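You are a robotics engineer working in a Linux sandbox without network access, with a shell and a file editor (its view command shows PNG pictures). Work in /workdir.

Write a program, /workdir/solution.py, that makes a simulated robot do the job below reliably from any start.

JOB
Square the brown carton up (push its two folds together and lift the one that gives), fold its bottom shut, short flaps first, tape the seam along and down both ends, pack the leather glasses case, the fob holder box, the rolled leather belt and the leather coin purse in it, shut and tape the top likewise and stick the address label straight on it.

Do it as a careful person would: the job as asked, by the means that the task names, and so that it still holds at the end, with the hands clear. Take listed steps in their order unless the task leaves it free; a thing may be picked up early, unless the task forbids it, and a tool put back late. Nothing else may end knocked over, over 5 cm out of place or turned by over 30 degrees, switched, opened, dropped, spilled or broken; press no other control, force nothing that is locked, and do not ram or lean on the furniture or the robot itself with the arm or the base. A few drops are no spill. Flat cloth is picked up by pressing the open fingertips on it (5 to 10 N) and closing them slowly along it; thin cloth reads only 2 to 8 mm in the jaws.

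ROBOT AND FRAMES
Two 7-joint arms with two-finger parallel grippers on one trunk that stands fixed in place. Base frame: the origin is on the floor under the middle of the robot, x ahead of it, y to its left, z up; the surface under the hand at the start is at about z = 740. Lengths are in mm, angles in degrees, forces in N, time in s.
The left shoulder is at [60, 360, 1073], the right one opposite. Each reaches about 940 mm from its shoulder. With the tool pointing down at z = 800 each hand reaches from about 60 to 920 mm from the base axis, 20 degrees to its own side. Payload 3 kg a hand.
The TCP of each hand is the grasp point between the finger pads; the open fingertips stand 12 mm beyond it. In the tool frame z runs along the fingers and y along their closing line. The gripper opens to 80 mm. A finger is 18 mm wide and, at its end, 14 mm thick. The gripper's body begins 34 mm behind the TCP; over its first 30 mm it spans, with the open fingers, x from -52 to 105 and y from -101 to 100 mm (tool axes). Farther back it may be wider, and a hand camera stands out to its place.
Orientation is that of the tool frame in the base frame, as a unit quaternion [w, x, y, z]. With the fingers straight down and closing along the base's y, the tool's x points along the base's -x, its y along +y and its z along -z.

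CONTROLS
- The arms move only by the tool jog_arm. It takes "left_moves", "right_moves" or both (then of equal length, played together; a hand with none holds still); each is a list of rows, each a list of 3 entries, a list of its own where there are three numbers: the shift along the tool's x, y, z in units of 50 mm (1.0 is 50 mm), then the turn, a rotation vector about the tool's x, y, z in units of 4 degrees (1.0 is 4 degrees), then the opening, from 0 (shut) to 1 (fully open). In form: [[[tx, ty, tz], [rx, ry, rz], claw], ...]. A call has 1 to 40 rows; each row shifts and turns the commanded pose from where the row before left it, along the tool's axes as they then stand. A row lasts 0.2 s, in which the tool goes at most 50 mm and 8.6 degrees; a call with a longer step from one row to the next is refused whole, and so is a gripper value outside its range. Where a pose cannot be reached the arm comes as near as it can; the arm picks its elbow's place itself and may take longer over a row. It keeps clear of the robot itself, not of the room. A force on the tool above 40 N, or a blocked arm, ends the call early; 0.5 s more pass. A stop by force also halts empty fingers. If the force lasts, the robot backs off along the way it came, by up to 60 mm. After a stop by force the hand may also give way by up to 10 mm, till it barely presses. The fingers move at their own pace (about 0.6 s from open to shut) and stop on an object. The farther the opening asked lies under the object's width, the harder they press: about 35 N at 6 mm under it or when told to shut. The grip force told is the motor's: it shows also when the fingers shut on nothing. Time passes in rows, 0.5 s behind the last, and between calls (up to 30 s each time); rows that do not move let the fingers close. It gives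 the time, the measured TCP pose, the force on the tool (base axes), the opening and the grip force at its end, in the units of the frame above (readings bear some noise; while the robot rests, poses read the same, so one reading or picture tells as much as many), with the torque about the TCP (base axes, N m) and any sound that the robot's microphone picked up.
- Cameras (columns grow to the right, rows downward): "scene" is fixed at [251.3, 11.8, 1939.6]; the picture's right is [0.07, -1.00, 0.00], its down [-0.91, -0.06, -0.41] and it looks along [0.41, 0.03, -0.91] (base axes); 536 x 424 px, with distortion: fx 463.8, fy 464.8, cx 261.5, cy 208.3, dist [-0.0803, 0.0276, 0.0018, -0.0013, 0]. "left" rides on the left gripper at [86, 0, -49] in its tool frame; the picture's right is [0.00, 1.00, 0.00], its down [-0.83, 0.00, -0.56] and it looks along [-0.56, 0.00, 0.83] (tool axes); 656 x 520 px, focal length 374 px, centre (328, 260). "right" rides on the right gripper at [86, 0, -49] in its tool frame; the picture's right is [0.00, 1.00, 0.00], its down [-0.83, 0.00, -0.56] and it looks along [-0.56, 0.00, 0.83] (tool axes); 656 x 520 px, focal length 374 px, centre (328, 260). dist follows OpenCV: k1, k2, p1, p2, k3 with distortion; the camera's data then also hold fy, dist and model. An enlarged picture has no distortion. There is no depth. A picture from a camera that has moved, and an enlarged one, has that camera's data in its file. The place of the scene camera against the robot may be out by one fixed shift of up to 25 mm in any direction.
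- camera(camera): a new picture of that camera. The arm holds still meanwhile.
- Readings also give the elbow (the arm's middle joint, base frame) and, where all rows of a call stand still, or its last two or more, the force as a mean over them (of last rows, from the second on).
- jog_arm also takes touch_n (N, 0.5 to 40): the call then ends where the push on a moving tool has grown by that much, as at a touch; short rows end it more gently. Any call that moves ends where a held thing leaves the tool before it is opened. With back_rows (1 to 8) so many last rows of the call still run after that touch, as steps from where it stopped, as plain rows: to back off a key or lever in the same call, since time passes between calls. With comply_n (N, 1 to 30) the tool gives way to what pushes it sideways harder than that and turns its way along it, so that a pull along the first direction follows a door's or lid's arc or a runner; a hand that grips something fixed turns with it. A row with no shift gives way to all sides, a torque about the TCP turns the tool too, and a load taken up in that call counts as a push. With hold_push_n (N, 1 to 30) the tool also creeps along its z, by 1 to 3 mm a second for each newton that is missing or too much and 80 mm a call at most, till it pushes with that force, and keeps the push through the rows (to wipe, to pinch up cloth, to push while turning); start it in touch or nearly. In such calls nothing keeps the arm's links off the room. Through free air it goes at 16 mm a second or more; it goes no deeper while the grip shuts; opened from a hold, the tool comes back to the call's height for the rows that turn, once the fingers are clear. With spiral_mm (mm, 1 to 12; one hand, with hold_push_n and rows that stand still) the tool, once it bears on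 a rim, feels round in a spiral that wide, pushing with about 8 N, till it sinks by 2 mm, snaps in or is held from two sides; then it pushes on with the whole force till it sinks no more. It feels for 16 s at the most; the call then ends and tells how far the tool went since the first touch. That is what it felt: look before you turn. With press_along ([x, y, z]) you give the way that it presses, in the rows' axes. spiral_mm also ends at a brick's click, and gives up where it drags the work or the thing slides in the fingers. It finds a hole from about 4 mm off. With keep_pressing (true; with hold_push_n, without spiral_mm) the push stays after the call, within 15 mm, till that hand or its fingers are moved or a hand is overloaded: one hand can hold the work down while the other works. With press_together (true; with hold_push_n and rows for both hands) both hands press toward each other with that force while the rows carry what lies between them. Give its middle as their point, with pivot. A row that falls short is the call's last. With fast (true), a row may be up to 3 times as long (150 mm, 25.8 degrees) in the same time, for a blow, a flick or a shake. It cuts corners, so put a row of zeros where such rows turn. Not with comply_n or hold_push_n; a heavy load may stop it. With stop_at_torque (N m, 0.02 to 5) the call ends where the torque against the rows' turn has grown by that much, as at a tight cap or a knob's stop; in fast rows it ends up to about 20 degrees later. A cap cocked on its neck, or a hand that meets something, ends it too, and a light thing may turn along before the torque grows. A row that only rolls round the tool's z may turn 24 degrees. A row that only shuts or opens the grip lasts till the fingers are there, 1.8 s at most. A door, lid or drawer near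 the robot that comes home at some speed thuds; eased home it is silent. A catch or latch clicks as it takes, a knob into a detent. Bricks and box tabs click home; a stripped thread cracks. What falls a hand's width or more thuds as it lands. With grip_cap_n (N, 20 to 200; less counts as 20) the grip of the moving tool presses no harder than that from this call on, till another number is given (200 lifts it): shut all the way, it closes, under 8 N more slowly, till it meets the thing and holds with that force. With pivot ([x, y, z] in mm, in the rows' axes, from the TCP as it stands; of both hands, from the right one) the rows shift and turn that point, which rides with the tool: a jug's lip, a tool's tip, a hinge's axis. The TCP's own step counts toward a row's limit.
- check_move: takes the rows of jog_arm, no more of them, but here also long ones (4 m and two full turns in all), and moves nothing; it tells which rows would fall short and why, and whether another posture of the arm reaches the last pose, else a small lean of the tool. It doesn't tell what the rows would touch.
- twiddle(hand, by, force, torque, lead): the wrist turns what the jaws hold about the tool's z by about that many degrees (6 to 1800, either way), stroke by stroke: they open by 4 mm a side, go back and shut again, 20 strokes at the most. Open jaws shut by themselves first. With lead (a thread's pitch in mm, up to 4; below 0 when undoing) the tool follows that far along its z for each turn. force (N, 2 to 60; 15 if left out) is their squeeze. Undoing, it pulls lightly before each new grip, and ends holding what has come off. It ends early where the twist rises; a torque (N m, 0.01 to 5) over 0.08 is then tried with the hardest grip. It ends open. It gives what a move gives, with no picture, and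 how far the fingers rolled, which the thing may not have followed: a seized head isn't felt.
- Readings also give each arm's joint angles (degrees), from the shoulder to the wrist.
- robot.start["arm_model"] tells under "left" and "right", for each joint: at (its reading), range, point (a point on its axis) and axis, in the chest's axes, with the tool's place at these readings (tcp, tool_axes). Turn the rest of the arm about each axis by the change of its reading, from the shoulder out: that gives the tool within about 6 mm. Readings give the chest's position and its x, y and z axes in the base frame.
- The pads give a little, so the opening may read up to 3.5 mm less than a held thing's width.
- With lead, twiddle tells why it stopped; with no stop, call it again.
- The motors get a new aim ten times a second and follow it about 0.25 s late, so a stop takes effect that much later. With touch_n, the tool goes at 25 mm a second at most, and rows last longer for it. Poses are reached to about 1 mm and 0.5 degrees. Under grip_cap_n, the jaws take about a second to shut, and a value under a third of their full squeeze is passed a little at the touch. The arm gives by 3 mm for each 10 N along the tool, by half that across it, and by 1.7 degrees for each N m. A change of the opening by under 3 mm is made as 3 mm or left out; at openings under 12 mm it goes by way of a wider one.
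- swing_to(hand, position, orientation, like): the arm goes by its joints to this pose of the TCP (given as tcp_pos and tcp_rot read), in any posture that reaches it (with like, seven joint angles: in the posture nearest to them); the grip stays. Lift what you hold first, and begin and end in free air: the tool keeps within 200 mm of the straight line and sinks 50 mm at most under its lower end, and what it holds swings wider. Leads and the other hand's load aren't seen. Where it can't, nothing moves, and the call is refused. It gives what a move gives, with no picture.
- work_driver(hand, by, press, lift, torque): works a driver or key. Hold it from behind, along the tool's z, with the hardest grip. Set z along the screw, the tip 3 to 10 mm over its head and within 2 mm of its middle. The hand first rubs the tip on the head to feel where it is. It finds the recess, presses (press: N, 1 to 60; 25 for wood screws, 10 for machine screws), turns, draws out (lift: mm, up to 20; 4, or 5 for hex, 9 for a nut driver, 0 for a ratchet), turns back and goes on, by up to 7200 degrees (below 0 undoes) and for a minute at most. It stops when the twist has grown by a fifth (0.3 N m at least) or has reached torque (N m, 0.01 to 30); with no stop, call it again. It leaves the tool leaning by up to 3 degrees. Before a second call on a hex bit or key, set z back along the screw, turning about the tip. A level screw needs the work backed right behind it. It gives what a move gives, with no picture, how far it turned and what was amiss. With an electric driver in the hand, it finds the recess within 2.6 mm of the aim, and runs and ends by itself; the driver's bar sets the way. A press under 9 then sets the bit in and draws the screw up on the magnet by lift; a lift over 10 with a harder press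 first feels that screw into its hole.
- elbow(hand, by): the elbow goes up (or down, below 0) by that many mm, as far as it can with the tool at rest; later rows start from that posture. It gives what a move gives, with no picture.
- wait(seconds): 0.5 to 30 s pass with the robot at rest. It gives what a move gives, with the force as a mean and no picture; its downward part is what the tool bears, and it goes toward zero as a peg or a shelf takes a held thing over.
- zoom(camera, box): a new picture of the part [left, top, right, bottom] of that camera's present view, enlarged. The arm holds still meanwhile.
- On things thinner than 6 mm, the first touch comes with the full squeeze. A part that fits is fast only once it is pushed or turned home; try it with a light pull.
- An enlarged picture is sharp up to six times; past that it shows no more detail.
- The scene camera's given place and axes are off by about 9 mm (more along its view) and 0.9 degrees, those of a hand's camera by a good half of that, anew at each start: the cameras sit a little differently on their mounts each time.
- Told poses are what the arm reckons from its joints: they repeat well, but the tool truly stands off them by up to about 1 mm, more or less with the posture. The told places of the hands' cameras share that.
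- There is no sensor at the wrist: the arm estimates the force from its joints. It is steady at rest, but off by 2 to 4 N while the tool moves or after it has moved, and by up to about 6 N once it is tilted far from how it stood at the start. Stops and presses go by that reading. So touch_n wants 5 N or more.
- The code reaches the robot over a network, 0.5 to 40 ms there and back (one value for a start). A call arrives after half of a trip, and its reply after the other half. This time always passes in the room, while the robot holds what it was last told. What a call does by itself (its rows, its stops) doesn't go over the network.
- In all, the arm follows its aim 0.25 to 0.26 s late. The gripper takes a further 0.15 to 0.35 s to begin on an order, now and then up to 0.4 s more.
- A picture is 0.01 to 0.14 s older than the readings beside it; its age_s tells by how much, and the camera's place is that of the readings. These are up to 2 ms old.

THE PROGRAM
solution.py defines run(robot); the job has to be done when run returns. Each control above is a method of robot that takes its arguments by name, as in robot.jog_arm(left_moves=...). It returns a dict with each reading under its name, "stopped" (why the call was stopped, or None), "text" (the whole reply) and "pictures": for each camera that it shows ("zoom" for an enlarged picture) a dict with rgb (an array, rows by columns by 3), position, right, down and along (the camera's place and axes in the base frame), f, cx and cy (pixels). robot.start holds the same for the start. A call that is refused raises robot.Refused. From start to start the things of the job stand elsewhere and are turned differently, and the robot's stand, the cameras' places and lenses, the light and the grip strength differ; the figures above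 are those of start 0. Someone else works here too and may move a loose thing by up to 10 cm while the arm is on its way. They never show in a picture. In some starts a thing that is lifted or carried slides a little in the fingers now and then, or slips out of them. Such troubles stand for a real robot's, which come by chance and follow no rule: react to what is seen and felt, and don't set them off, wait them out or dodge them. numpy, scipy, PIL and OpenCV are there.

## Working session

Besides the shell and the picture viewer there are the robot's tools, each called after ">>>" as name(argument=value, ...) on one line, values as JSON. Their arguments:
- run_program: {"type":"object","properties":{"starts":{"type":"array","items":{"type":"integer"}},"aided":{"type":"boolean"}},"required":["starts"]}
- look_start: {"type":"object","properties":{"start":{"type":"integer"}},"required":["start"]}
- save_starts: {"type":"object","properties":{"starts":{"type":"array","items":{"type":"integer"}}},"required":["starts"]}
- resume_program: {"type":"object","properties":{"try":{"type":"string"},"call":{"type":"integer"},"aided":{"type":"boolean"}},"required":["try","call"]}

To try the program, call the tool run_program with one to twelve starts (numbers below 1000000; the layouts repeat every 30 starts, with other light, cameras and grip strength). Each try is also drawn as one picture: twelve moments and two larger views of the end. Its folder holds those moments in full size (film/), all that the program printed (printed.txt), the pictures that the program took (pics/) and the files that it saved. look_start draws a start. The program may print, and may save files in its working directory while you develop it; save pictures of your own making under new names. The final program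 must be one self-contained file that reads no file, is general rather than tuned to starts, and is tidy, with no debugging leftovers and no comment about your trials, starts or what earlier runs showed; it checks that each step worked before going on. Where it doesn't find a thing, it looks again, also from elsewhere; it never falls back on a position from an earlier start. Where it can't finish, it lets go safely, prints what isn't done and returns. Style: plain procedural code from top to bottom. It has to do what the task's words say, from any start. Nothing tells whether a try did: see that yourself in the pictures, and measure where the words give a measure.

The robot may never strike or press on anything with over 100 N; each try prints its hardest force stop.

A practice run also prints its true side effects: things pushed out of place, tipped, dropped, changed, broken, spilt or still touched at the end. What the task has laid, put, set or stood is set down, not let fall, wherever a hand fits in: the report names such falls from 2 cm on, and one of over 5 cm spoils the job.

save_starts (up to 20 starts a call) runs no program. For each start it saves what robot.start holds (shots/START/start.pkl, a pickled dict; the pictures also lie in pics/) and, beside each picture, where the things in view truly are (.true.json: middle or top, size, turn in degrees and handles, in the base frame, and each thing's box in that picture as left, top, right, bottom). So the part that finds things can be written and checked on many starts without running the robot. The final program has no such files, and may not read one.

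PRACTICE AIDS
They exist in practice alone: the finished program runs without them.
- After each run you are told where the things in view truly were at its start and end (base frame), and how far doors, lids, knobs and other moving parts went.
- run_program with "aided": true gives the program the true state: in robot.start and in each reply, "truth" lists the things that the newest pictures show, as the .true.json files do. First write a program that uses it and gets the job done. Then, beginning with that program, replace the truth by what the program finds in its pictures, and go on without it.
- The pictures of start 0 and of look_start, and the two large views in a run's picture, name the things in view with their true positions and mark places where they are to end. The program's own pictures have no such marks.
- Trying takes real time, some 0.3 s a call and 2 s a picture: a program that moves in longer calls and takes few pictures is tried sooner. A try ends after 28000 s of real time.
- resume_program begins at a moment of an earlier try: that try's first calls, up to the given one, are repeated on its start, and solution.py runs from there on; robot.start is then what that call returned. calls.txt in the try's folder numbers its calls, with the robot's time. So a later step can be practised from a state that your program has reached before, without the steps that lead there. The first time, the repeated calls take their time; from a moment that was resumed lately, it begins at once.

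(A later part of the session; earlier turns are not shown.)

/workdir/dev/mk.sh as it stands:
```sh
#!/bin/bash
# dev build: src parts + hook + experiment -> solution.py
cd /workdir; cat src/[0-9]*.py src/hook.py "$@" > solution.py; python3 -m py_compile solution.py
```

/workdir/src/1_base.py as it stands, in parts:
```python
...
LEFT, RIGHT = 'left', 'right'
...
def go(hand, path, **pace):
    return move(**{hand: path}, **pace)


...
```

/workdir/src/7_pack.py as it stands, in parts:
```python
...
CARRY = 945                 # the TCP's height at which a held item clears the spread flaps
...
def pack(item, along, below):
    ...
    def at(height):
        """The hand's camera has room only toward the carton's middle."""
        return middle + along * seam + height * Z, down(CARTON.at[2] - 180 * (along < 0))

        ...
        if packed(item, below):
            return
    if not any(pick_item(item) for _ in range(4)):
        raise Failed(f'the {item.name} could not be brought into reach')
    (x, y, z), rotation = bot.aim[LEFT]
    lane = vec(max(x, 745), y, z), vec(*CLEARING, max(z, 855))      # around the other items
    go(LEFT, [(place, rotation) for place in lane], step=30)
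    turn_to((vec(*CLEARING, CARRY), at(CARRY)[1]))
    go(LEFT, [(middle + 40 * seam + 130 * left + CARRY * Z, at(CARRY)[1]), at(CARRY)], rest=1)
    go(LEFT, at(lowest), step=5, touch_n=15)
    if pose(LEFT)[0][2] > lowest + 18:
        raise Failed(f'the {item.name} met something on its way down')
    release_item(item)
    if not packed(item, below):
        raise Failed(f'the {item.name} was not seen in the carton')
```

```bash
cd /workdir; cat src/hook.py; cat dev/x4.py; cat dev/show.py; cat dev/items.sh; nproc
```

```text
# ================================================================ development hooks (never in the final build)
import pickle, os, time, sys
from PIL import Image
np.set_printoptions(precision=1, suppress=True, linewidth=170)
D = SimpleNamespace(n=0, truth={}, fresh={}, seen=[], log=None, verbose=False, t0=0)
def log(*a):
    print(*a, file=D.log); D.log.flush()
def note(r):
    if r.get('truth') is not None and r.get('pictures'):
        D.seen = []
        for t in r['truth']:
            n = t['name'].replace('brown carton ', ''); D.truth[n] = D.fresh[n] = t; D.seen.append(n)
_command, _move, _take, _swing = command, move, take, swing
def command(name, **kw):
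    D.n += 1
    try: r = _command(name, **kw)
    except Failed as e:
        log('  !', D.n, caller(), str(e)[:200]); raise
    note(r)
    odd = [l[:170] for l in r['text'].split('\n') if 'heard' in l or 'reach' in l or 'stopped' in l]
    odd = [l.replace('the force on the tool changed by as much as was asked', 'touch') for l in odd if l.replace('rip', '').strip('heard: ,') or D.verbose]
    if r.get('right_elbow') is not None and r['right_elbow'][1] < -455: log('  ! elbow', D.n, r['right_elbow'])
    if odd and name != 'check_move': log('  !', D.n, odd)
    return r
def caller():
    f = sys._getframe(2)
    while f.f_code.co_name in ('go', 'hears', 'grip', 'move', 'ready', 'close_on', 'back_off', 'take', 'swing', 'split') or f.f_code.co_name.startswith('<'): f = f.f_back
    return '%s:%d' % (f.f_code.co_name, f.f_lineno)
def margin(h):
    q = np.array(bot.reading[h + '_joint angles']); lo = np.array([-164, -99, -164, 6, -164, -33, -209]); hi = np.array([164, 99, 164, 174, 164, 179, 119])
    return np.minimum(q - lo, hi - q).min()
def hands(left, right): return {h: p if isinstance(p, list) else [p] for h, p in ((LEFT, left), (RIGHT, right)) if p is not None}
def move(left=None, right=None, **pace):
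    who = caller(); paths = hands(left, right)
    try: done = _move(left, right, **pace)
    except Failed:
        log('  FAIL', who, *[np.round(bot.reading[h + '_joint angles']).astype(int) for h in paths], *[pose(h)[0] for h in paths], 'F', *[force(h) for h in paths]); raise
    for h in paths:
        e = pose(h)[0] - bot.aim[h][0]; m = margin(h)
        if D.verbose or np.linalg.norm(e) > 2.5 or m < 4 or not done:
            log('%d %s %s (%.0f %.0f %.0f) e(%.0f %.0f %.0f) F(%.0f %.0f %.0f) o%.0f' % (D.n, who, h[0], *pose(h)[0], *e, *force(h), opening(h)), np.round(bot.reading[h + '_joint angles']).astype(int) if m < 8 else '')
    return done
def take(camera):
    p = _take(camera)
    pickle.dump(dict(pic=vars(p), who=caller(), truth={n: D.truth[n] for n in D.seen}, fix=bot.fix, reading={k: v for k, v in bot.reading.items() if k not in ('pictures', 'truth', 'arm_model')}), open('p_%03d.pkl' % D.n, 'wb'))
    return p
def joints(): log('  q', *[np.round(bot.reading[h + '_joint angles']).astype(int) for h in SIDE])
def state(tag=''):
    o = []
    for n in D.seen:
        t = D.truth[n]
        if 'now' in t and abs(t['now']) > 1.5 and (n not in ('left wall', 'right wall') or 'back wall' not in D.seen): o.append('%s=%d' % (''.join(w[0] for w in n.split()), t['now']))
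        elif n == 'brown carton': o.append('@%d,%d,%d y%s t%s' % (*t['centre'], t.get('yaw'), t.get('tilt')))
    log('  ##', D.n, tag, ' '.join(sorted(o)))
def peek(name, c=(680, 0, 800), rad=260):
    if not hasattr(D, 'scene'): D.scene = (bot.robot.start.get('pictures') or {}).get('scene') or command('camera', camera='scene')['pictures']['scene']
    q = D.scene; d = vec(*c) - q['position']; u = vec(q['cx'], q['cy']) + q['f'] * vec(d @ q['right'], d @ q['down']) / (d @ q['along']); k = min(211, rad * q['f'] / np.linalg.norm(d)) * vec(1.26, 1)
    u = np.clip(u, k, vec(536, 424) - k); r = command('zoom', camera='scene', box=[int(e) for e in (*(u - k), *(u + k))])
    Image.fromarray(np.uint8(next(iter(r['pictures'].values()))['rgb'])).save('s_%s.png' % name); state(name)
def snap(h, name): Image.fromarray(take(h).rgb).save('s_%s.png' % name)
def keep():
    for f in 'state.pkl', 'state_%03d.pkl' % D.n: pickle.dump(dict(fix=bot.fix, green=bot.green, at={t.name: t.at for t in THINGS}, home=GUN.home, carton=vars(CARTON)), open(f, 'wb'))
def restore(run, n=None):
    import glob
    d = pickle.load(open(glob.glob('/workdir/runs/' + (run if isinstance(run, str) else '%03d_*' % run))[0] + ('/state_%03d.pkl' % n if n else '/state.pkl'), 'rb')); bot.fix, bot.green = d['fix'], d['green']
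    for t in THINGS: t.at = d['at'][t.name]
    GUN.home = d.get('home'); vars(CARTON).update(d.get('carton', {}))
THINGS = BOARD, GUN, LABEL, CASE, FOB_BOX, BELT, PURSE
TN = {'order board': 'order board', 'tape gun': 'red tape gun', 'address label': 'address label', 'glasses case': 'leather glasses case', 'fob holder box': 'fob holder box', 'belt': 'rolled leather belt', 'coin purse': 'leather coin purse'}
_locate, _find_lying, _find_standing, _agreement = locate, find_lying, find_standing, agreement
def agreement(*a):
    D.q = _agreement(*a); D.qs.append(D.q); return D.q
D.qs = []
def locate(item, *a, **k):
    at, q = _locate(item, *a, **k); t = D.truth.get(TN[item.name])
    log('  see', D.n, item.name, at, 'q%.1f' % q, *(['err', vec(*(at[:2] - t['centre'][:2]), wrap(at[2] - t['yaw'] - (90 if item in (BOARD, LABEL) else 0), item.period) * (item is not BELT))] if t else []))
    return at, q
def find_lying():
    D.qs = []; v = _find_lying(); t = D.truth.get('brown carton'); keep()
    log('  see', D.n, 'lying', v, 'q%.1f' % max(D.qs))
    return v
def find_standing(*a):
    D.fresh = {}; _find_standing(*a); v = CARTON.at; t = D.fresh; keep(); o = []
    for a, b in (('brown carton', 'back wall'), ('left wall', 'right wall')):
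        if a in t and b in t: o = ['err', v[:2] - (vec(*t[a]['centre']) + t[b]['centre'])[:2] / 2]
    if 'brown carton' in t: o += ['yaw %.1f' % wrap(v[2] - t['brown carton']['yaw'], 180)]
    if 'back wall' in t: o += ['ang %.0f' % (180 - t['back wall']['now'])]
    log('  see', D.n, 'standing', np.round(v).astype(int), 'q%.1f' % D.q, *o, *['%s=%d' % (''.join(w[0] for w in n.split()[:2]), t[n]['now']) for n in sorted(t) if 'flap' in n and abs(t[n]['now']) > 2])
_print = print
def print(*a, **k):
    _print(*a, **k)
    if not k and D.log:
        log('RETRY' if a[0].startswith('While') else 'END', D.n, a[0][:150])
        if a[0].startswith('While') and D.truth: peek('retry%d' % D.n, rad=400)
_held_hub, _taped, _persist, _run = held_hub, taped, persist, run
def held_hub():
    h = _held_hub()
    if sys._getframe(1).f_code.co_name == 'gun_slid': log('  slip', D.n, (h != D.hub).sum())
    D.hub = h; return h
def taped(depth):
    def prof(frame, event, arg):
        if event == 'return' and frame.f_code is _taped.__code__: D.found = frame.f_locals.get('found', [0])
    sys.setprofile(prof)
    try: ok = _taped(depth)
    finally: sys.setprofile(None)
    log('  taped', D.n, ok, np.round(100 * vec(*D.found)).astype(int))
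    import glob
    middle, seam, left = carton_axes(); tag = 'T' if CARTON.level == UPRIGHT else 'B'
    for f, e, name in zip(sorted(glob.glob('p_*.pkl'))[-2:], (1, -1), ('far', 'near')):
        rectify(SimpleNamespace(**pickle.load(open(f, 'rb'))['pic']), middle + (CARTON.level + LID) * Z + e * 103.5 * seam, e * left, -Z, name + tag, k=2)
    return ok
def persist(name, *a):
    ok = _persist(name, *a); keep(); log('STAGE', D.n, name, ok); return ok
def dev_begin(robot):
    D.log = open('log.txt', 'w'); D.t0 = time.time()
    bot.robot, bot.reading = robot, robot.start; note(robot.start)
    for h in SIDE:
        bot.aim[h] = pose(h); bot.claw[h] = 0 if robot.start[h + '_gripper_force'] > 5 else min(1, opening(h) / 80); bot.held[h] = None
    bot.fix = {c: np.zeros(6) for c in SIDE}
def steps(first, last=99):
    for st in STEPS[first:last]:
        if not persist(*st): return False
    return True
def run(robot):
    dev_begin(robot)
    try: main()
    except Failed as e:
        log('FAILED', e); peek('fail', rad=400)
    log('real s %.0f robot s %.0f calls %d' % (time.time() - D.t0, bot.reading['t'], D.n))
_move1 = move
def stepwise(on=True):
    """split every move into one call per waypoint, with a log line and truth for each"""
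    global move
    def split(left=None, right=None, **pace):
        paths = hands(left, right)
        for k in range(max(map(len, paths.values()))):
            if not _move1(**{h: p[min(k, len(p) - 1)] for h, p in paths.items()}, **pace): return False
            if on == 2: command('camera', camera='scene'); state()
        return True
    move = split if on else _move1; D.verbose = bool(on)
def dry(fn, *a, **k):
    """run a step without moving: collect its waypoints and give them to check_move"""
    global move, take, swing
    saved = move, take, swing, dict(bot.aim), dict(bot.claw); seq = {h: [] for h in SIDE}; who = []
    def rec(left=None, right=None, **pace):
        paths = hands(left, right); n = max(map(len, paths.values()))
        for i in sorted({*range(0, n, max(1, n // 3)), n - 1}):
            for h in SIDE:
                if h in paths: bot.aim[h] = paths[h][min(i, len(paths[h]) - 1)][:2]
                seq[h].append(bot.aim[h])
            who.append(caller())
    move = rec; take = lambda h: None; swing = lambda h, g, j: rec(**{h: g})
    try: fn(*a, **k)
    finally: move, take, swing, bot.aim, bot.claw = saved
    rows, _ = plan_rows({h: s[:40] for h, s in seq.items()}, 1e4, 1e4)
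    r = command('check_move', **{h + '_moves': rows[h] for h in SIDE})
    return r['text'], who
from scipy.optimize import nnls
def gjk(a, b):
    if np.linalg.norm(a.mean(0) - b.mean(0)) > 330: return 200.
    d = (a[:, None] - b[None]).reshape(-1, 3); w, _ = nnls(np.vstack([d.T, 3e3 * np.ones(len(d))]), vec(0, 0, 0, 3e3), maxiter=2000)
    return np.linalg.norm(w @ d / w.sum())
def fine_hand(p, R, claw):
    o = {'slab': np.vstack([block(38, 200, -36, -34), block(52, 204, -85, -60), block(62, 120, -104, -100)]), 'box': block(24, 30, -82, -46, -41), 'cam': block(30, 26, -81, -47, 90), 'arm': block(60, 26, -100, -80, 55), 'wrist': drum(46, -260, -104)[::1]}
    for s in 1, -1: o['f%d' % s] = np.vstack([block(18, 14, 10, 12, 0, s * (claw * 40 + 7)), block(21, 26, -34, -20, 0, s * (claw * 40 + 13))])
    return {k: v @ R.T + p for k, v in o.items()}
def clearance(L, R_):
    a, b = fine_hand(*L), fine_hand(*R_)
    if getattr(D, 'gun', 0):
        for k, v in dict(roll=drum(56, -29, 29, *HUB[:2]), handle=HANDLE, head=block(120, 50, -29, 29, 95, -40)).items(): b[k] = (v - GUN_GRIP[0]) @ GUN_GRIP[1] @ R_[1].T + R_[0]
    return min((gjk(u, v), i, j) for i, u in a.items() for j, v in b.items())
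def offline(fn, *a, **k):
    """run a step on paper: least hand-to-hand clearance of each move"""
    global move, take, swing
    saved = move, take, swing, dict(bot.aim), dict(bot.claw)
    def rec(left=None, right=None, **pace):
        paths = hands(left, right); best = (999,)
        for i in range(max(map(len, paths.values()))):
            old = dict(bot.aim)
            for h in paths:
                g = paths[h][min(i, len(paths[h]) - 1)]; bot.aim[h] = g[:2]; bot.claw[h] = g[2] if len(g) > 2 else bot.claw[h]
            for f in (.25, .5, .75, 1):
                st = [(old[h][0] + f * (bot.aim[h][0] - old[h][0]), old[h][1] @ turn(turn_between(old[h][1], bot.aim[h][1]), f), bot.claw[h]) for h in SIDE]
                best = min(best, (*clearance(*st), i + f))
        if best[0] < 40: print('%s gap %.0f L.%s R.%s at %.2f' % (caller(), *best))
        return True
    move = rec; take = lambda h: None; swing = lambda h, g, j: rec(**{h: g})
    try: fn(*a, **k)
    finally: move, take, swing, bot.aim, bot.claw = saved
def rectify(p, origin, u, v, name, size=(160, 130), k=3):
    g = origin + np.stack(np.meshgrid(np.arange(-size[0] / 2, size[0] / 2, 1 / k), np.arange(-15, size[1] - 15, 1 / k)), -1) @ np.array([u, v])
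    im = cv2.remap(p.rgb, np.float32(project(p, g)), None, cv2.INTER_CUBIC)
    for d in range(0, size[1] - 15, 10): cv2.line(im, (0, (d + 15) * k), (30 if d % 50 else 70, (d + 15) * k), (0, 255, 255), 1)
    Image.fromarray(im).save('s_%s.png' % name)
def main():
    _run(bot.robot); peek('4end',rad=150)
#!/usr/bin/env python3
"""show.py [-r run[_startN]] [-t lines] [-c cols] [-s scale] [-g regex] names... : logs + montage of the last run (all its starts)"""
import sys,glob,os,argparse,re
sys.path.insert(0,'/workdir/tmp'); from mont import mont
a=argparse.ArgumentParser(); a.add_argument('-r'); a.add_argument('-g'); a.add_argument('-c',type=int,default=3); a.add_argument('-s',type=float,default=.7); a.add_argument('-q',action='store_true'); a.add_argument('-t',type=int,default=60); a.add_argument('n',nargs='*'); a=a.parse_args()
r=a.r or max(os.path.basename(p)[:3] for p in glob.glob('/workdir/runs/[0-9]*'))
ds=sorted(glob.glob('/workdir/runs/'+(r if '_' in r else r+'_*'))); fs=[]
for d in ds:
    print('==',os.path.basename(d))
    if not a.q and os.path.exists(d+'/log.txt'):
        L=[re.sub(r' \(the readings.*|; the commanded pose.*','',re.sub(r'(?<=\S) +',' ',l.rstrip()))[:200] for l in open(d+'/log.txt') if not a.g or re.search(a.g,l)]
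        print('\n'.join(L[-a.t:]))
    fs+=[f for n in a.n or ['*'] for f in sorted(glob.glob(d+'/s_'+n+'.png'))]
if fs: mont(fs,'/workdir/tmp/m.png',a.c,a.s,labels=[f.split('/')[-2][4:]+' '+os.path.basename(f)[2:-4] for f in fs])
python3 /workdir/dev/show.py -t 100 -g 'DROP|FAIL|!|real|RETRY|END|nudge|pick_item|see.*(case|box|belt|purse).*q(1|0.[5-9])' -c 5 -s 0.55 'd*' | cut -c1-120 | grep -v thud
2
```

```bash
cd /workdir; python3 dev/show.py -r 114_start9 -t 400 -c 4 -s 0.5 'retry*' | cut -c1-150 | sed -n 1,110p; ls runs/114_start9 | grep -v '^p_' | head -40
```

```text
== 114_start9
  see 4 glasses case [836.8 332.8 -87.9] q1.6 err [0.8 0.8 0.1]
  see 6 glasses case [837.3 333.1 -87.8] q1.8 err [1.3 1.1 0.2]
  see 8 glasses case [836.6 333.9 -87.7] q1.8 err [0.6 1.9 0.3]
RETRY 16 While trying to pack the glasses case: dropped
  ## 18 retry16 @647,36,790 y-2.0 t90 btf=-56 bw=92 fbf=90 ftf=-57 rbf=89
  see 27 standing [649 -35 -2 93 -58 1 -58 0] q1.6 err [1.2 1. ] yaw 0.5 ang 87 bb=90 bt=-56 fb=90 ft=-57 lb=89
  ## 29 dcase @647,36,790 y-2.0 t90 bbf=90 btf=-56 bw=92 ftf=-57 lbf=89 rbf=89
DROP glasses case 0.3 -> [644.0, -26.0, 804.0] -90.0 42
  see 33 glasses case [632.1 -12.2 -77.7] q1.0 err [-11.9 13.8 12.3]
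STAGE 33 pack the glasses case True
  see 37 fob holder box [743.6 324.7 -80.1] q1.4 err [1.6 1.7 0.9]
  see 39 fob holder box [742.3 324.2 -80.9] q1.7 err [0.3 1.2 0.1]
  see 41 fob holder box [742.3 324.8 -80.6] q1.7 err [0.3 1.8 0.4]
RETRY 49 While trying to pack the fob holder box: dropped
  ## 50 retry49 @647,36,790 y-2.0 t90 btf=-56 bw=92 fbf=90 ftf=-57 lbf=89 rbf=89
  see 59 standing [649 -35 -2 93 -58 1 -58 0] q1.6 err [1.1 0.9] yaw 0.3 ang 87 bb=90 bt=-56 fb=90 ft=-57 lb=89
  ## 61 dbox @647,36,790 y-2.0 t90 bbf=90 btf=-56 bw=92 ftf=-57 lbf=89 rbf=89
DROP fob holder box -0.15 -> [719.0, 187.0, 757.0] -173.0 180
  see 65 fob holder box [730.1 -33.6 -90. ] q0.0 err [ 11.1 -220.6 83. ]
  see 65 fob holder box [730.1 -36.6 -90. ] q0.0 err [ 11.1 -223.6 83. ]
  see 67 fob holder box [715.5 192. 6.8] q1.6 err [-3.5 5. -0.2]
  see 67 fob holder box [717.7 189. 6.5] q1.8 err [-1.3 2. -0.5]
  ! 70 ["stopped in row 12 (left hand): touch
70 nudge:1296 l (718 184 788) e(0 0 0) F(-1 -0 1) o0
  see 73 fob holder box [779.7 179.1 6.3] q1.6 err [-5.3 5.1 -0.7]
  see 73 fob holder box [784. 176.1 6.5] q1.7 err [-1. 2.1 -0.5]
  see 75 fob holder box [783.5 174.7 6.8] q1.6 err [-1.5 0.7 -0.2]
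  see 77 fob holder box [783.3 175.3 7.3] q1.4 err [-1.7 1.3 0.3]
  ! 84 ["stopped in row 23 (left hand): touch
84 pack:1370 l (605 -34 845) e(0 0 0) F(-2 -1 1) o51
RETRY 84 While trying to pack the fob holder box: the fob holder box met something on its way down
  ## 85 retry84 @648,65,790 y-3.0 t90 bbf=90 btf=-56 bw=92 fbf=90 ftf=-57 lbf=89 rbf=89
87 retreat:273 l (605 242 1148) e(-1 2 -2) F(-0 -1 -1) o51
  ! 92 ["stopped in row 12 (left hand): touch
92 put_item_back:1334 l (790 174 772) e(0 0 0) F(-0 -1 1) o51
  see 99 standing [649 -5 -3 93 -57 2 -58 0] q1.6 err [1. 1.2] yaw 0.1 ang 87 bb=90 bt=-56 fb=90 ft=-57 lb=89
  see 103 fob holder box [729.5 -10.3 -90. ] q0.0 err [ -62.5 -184.3 -90. ]
  see 103 fob holder box [729.5 -16.3 -90. ] q0.0 err [ -62.5 -190.3 -90. ]
  see 105 fob holder box [787. 179.2 -1. ] q1.6 err [-5. 5.2 -1. ]
  see 105 fob holder box [791.2 176.4 -1.2] q1.7 err [-0.8 2.4 -1.2]
  see 107 fob holder box [790.5 174.8 -0.5] q1.6 err [-1.5 0.8 -0.5]
  see 109 fob holder box [789.9 175.4 -0. ] q1.5 err [-2.1 1.4 -0. ]
  ! 116 ["stopped in row 23 (left hand): touch
116 pack:1370 l (604 -3 846) e(0 0 0) F(-2 -1 -0) o51
RETRY 116 While trying to pack the fob holder box: the fob holder box met something on its way down
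  ## 117 retry116 @649,96,790 y-4.0 t90 bbf=90 btf=-56 bw=92 fbf=90 ftf=-57 lbf=89 rbf=89
  ! 124 ["stopped in row 12 (left hand): touch
124 put_item_back:1334 l (792 175 777) e(0 0 0) F(-1 -1 -0) o51
126 release_item:1326 l (790 172 945) e(-2 -2 -0) F(-1 -1 -1) o64
  ! 134 swings:218 swing_to was refused: it found no way there; nothing moved
  ! 136 swings:218 swing_to was refused: it found no way there; nothing moved
  ! 138 swings:218 swing_to was refused: it found no way there; nothing moved
RETRY 138 While trying to pack the fob holder box: the arm found no way to a pose
  ## 139 retry138
  ! 150 swings:218 swing_to was refused: it found no way there; nothing moved
  ! 152 swings:218 swing_to was refused: it found no way there; nothing moved
  ! 154 swings:218 swing_to was refused: it found no way there; nothing moved
RETRY 154 While trying to pack the fob holder box: the arm found no way to a pose
  ## 155 retry154
  ! 166 swings:218 swing_to was refused: it found no way there; nothing moved
  ! 168 swings:218 swing_to was refused: it found no way there; nothing moved
  ! 170 swings:218 swing_to was refused: it found no way there; nothing moved
RETRY 170 While trying to pack the fob holder box: the arm found no way to a pose
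  ## 171 retry170
  ! 182 swings:218 swing_to was refused: it found no way there; nothing moved
  ! 184 swings:218 swing_to was refused: it found no way there; nothing moved
  ! 186 swings:218 swing_to was refused: it found no way there; nothing moved
RETRY 186 While trying to pack the fob holder box: the arm found no way to a pose
  ## 187 retry186
  ! 198 swings:218 swing_to was refused: it found no way there; nothing moved
  ! 200 swings:218 swing_to was refused: it found no way there; nothing moved
  ! 202 swings:218 swing_to was refused: it found no way there; nothing moved
RETRY 202 While trying to pack the fob holder box: the arm found no way to a pose
  ## 203 retry202
STAGE 203 pack the fob holder box False
  ## 205 dz
END glasses case [645.0, 34.0, 804.0] -94.0 43
END fob holder box [602.0, -3.0, 829.0] -3.0 179
END belt [642.0, 364.0, 760.0] 125.0 0
END coin purse [653.0, 270.0, 757.0] 9.0 0
real s 343 robot s 858 calls 205
calls.txt
film
film.png
log.txt
pics
printed.txt
s_dbox.png
s_dcase.png
s_dz.png
s_retry116.png
s_retry138.png
s_retry154.png
s_retry16.png
s_retry170.png
s_retry186.png
s_retry202.png
s_retry49.png
s_retry84.png
solution.py
state.pkl
state_027.pkl
state_033.pkl
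state_059.pkl
state_099.pkl
state_203.pkl
```

```bash
cd /workdir; grep -H -A1 -E 'left the tool|leaves|slipped|no longer' runs/*/log.txt | grep FAIL | sed -E 's/\[[^]]*\] //; s/ +/ /g' | cut -c6-130; grep -h -o -E "stopped in row [0-9]+ \([a-z]+ hand\): [a-z ]{0,50}" runs/*/log.txt | sed -E 's/row [0-9]+//' | sort | uniq -c | sort -rn | head
```

```text
098_start0/log.txt- FAIL pick_gun:912 [ 693.9 -267.8 844.6] F [-0.8 -0.1 1.4]
098_start0/log.txt:FAILED stopped in row 5 (right hand): the held thing left the tool; the commanded pose is now the measured
100_start2/log.txt- FAIL lay_tape:988 [ 742.1 -190. 1122.2] F [ 0.2 1.8 -1.7]
107_start0/log.txt- FAIL cross_over:1233 [813.7 328.1 895.1] F [1. 0.9 2.9]
107_start1/log.txt- FAIL pick_gun:1095 [ 671.5 -274.3 888.6] F [ 0.7 -0.1 1.3]
107_start2/log.txt- FAIL cross_over:1233 [632.8 399. 880.6] F [-1. -1.4 0.7]
107_start2/log.txt- FAIL cross_over:1233 [649.1 282.7 916.8] F [-0.6 -1.6 -0.1]
107_start5/log.txt- FAIL pick_gun:1094 [ 641.3 -257.7 828.3] F [ 0.8 -0.4 1.7]
107_start5/log.txt- FAIL pick_item:1270 [826. 335.3 823.7] F [-0.4 0.3 -0.1]
107_start5/log.txt- FAIL cross_over:1233 [692.6 153.8 945.8] F [-0.7 -1.2 0.4]
107_start7/log.txt- FAIL cross_over:1233 [607. -35.5 944.5] F [-0.5 -1.1 -1.3]
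     44 stopped in  (right hand): touch
     40 stopped in  (left hand): the force on the tool passed its limit at 
     32 stopped in  (right hand): the force on the tool passed its limit at 
     12 stopped in  (left hand): the held thing left the tool
     11 stopped in  (right hand): the force on the tool changed by as much as was as
      9 stopped in  (right hand): the held thing left the tool
      9 stopped in  (right hand): the arm was blocked
      6 stopped in  (right hand): the arm was blocked 
      5 stopped in  (left hand): touch
      4 stopped in  (left hand): the force on the tool changed by as much as was as
```

```bash
cd /workdir; ls runs | tail -40 | tr '\n' ' '
```

```text
095_start1 096_start0 096_start1 096_start6 096_start9 097_start0 098_start0 098_start2 098_start3 098_start6 098_start7 099_start2 100_start0 100_start17 100_start2 100_start6 101_start0 102_start0 103_start2 104_start2 105_start11 105_start13 105_start4 105_start8 106_start4 107_start0 107_start1 107_start2 107_start3 107_start5 107_start6 107_start7 107_start9 108_start1 109_start0 110_start6 111_start9 112_start9 113_start9 114_start9 
```

```bash
cd /workdir; python3 - <<'E'
p='src/7_pack.py'; s=open(p).read()
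old="    go(LEFT, [(middle + 40 * seam + 130 * left + CARRY * Z, at(CARRY)[1]), at(CARRY)], rest=1)\n"
new="    go(LEFT, [(at(CARRY)[0] + aside * left, at(CARRY)[1]) for aside in (190, 0)], rest=1)      # between the short flaps\n"
assert old in s; open(p,'w').write(s.replace(old,new))
E
dev/mk.sh dev/x4.py
```

```text
(no output)
```

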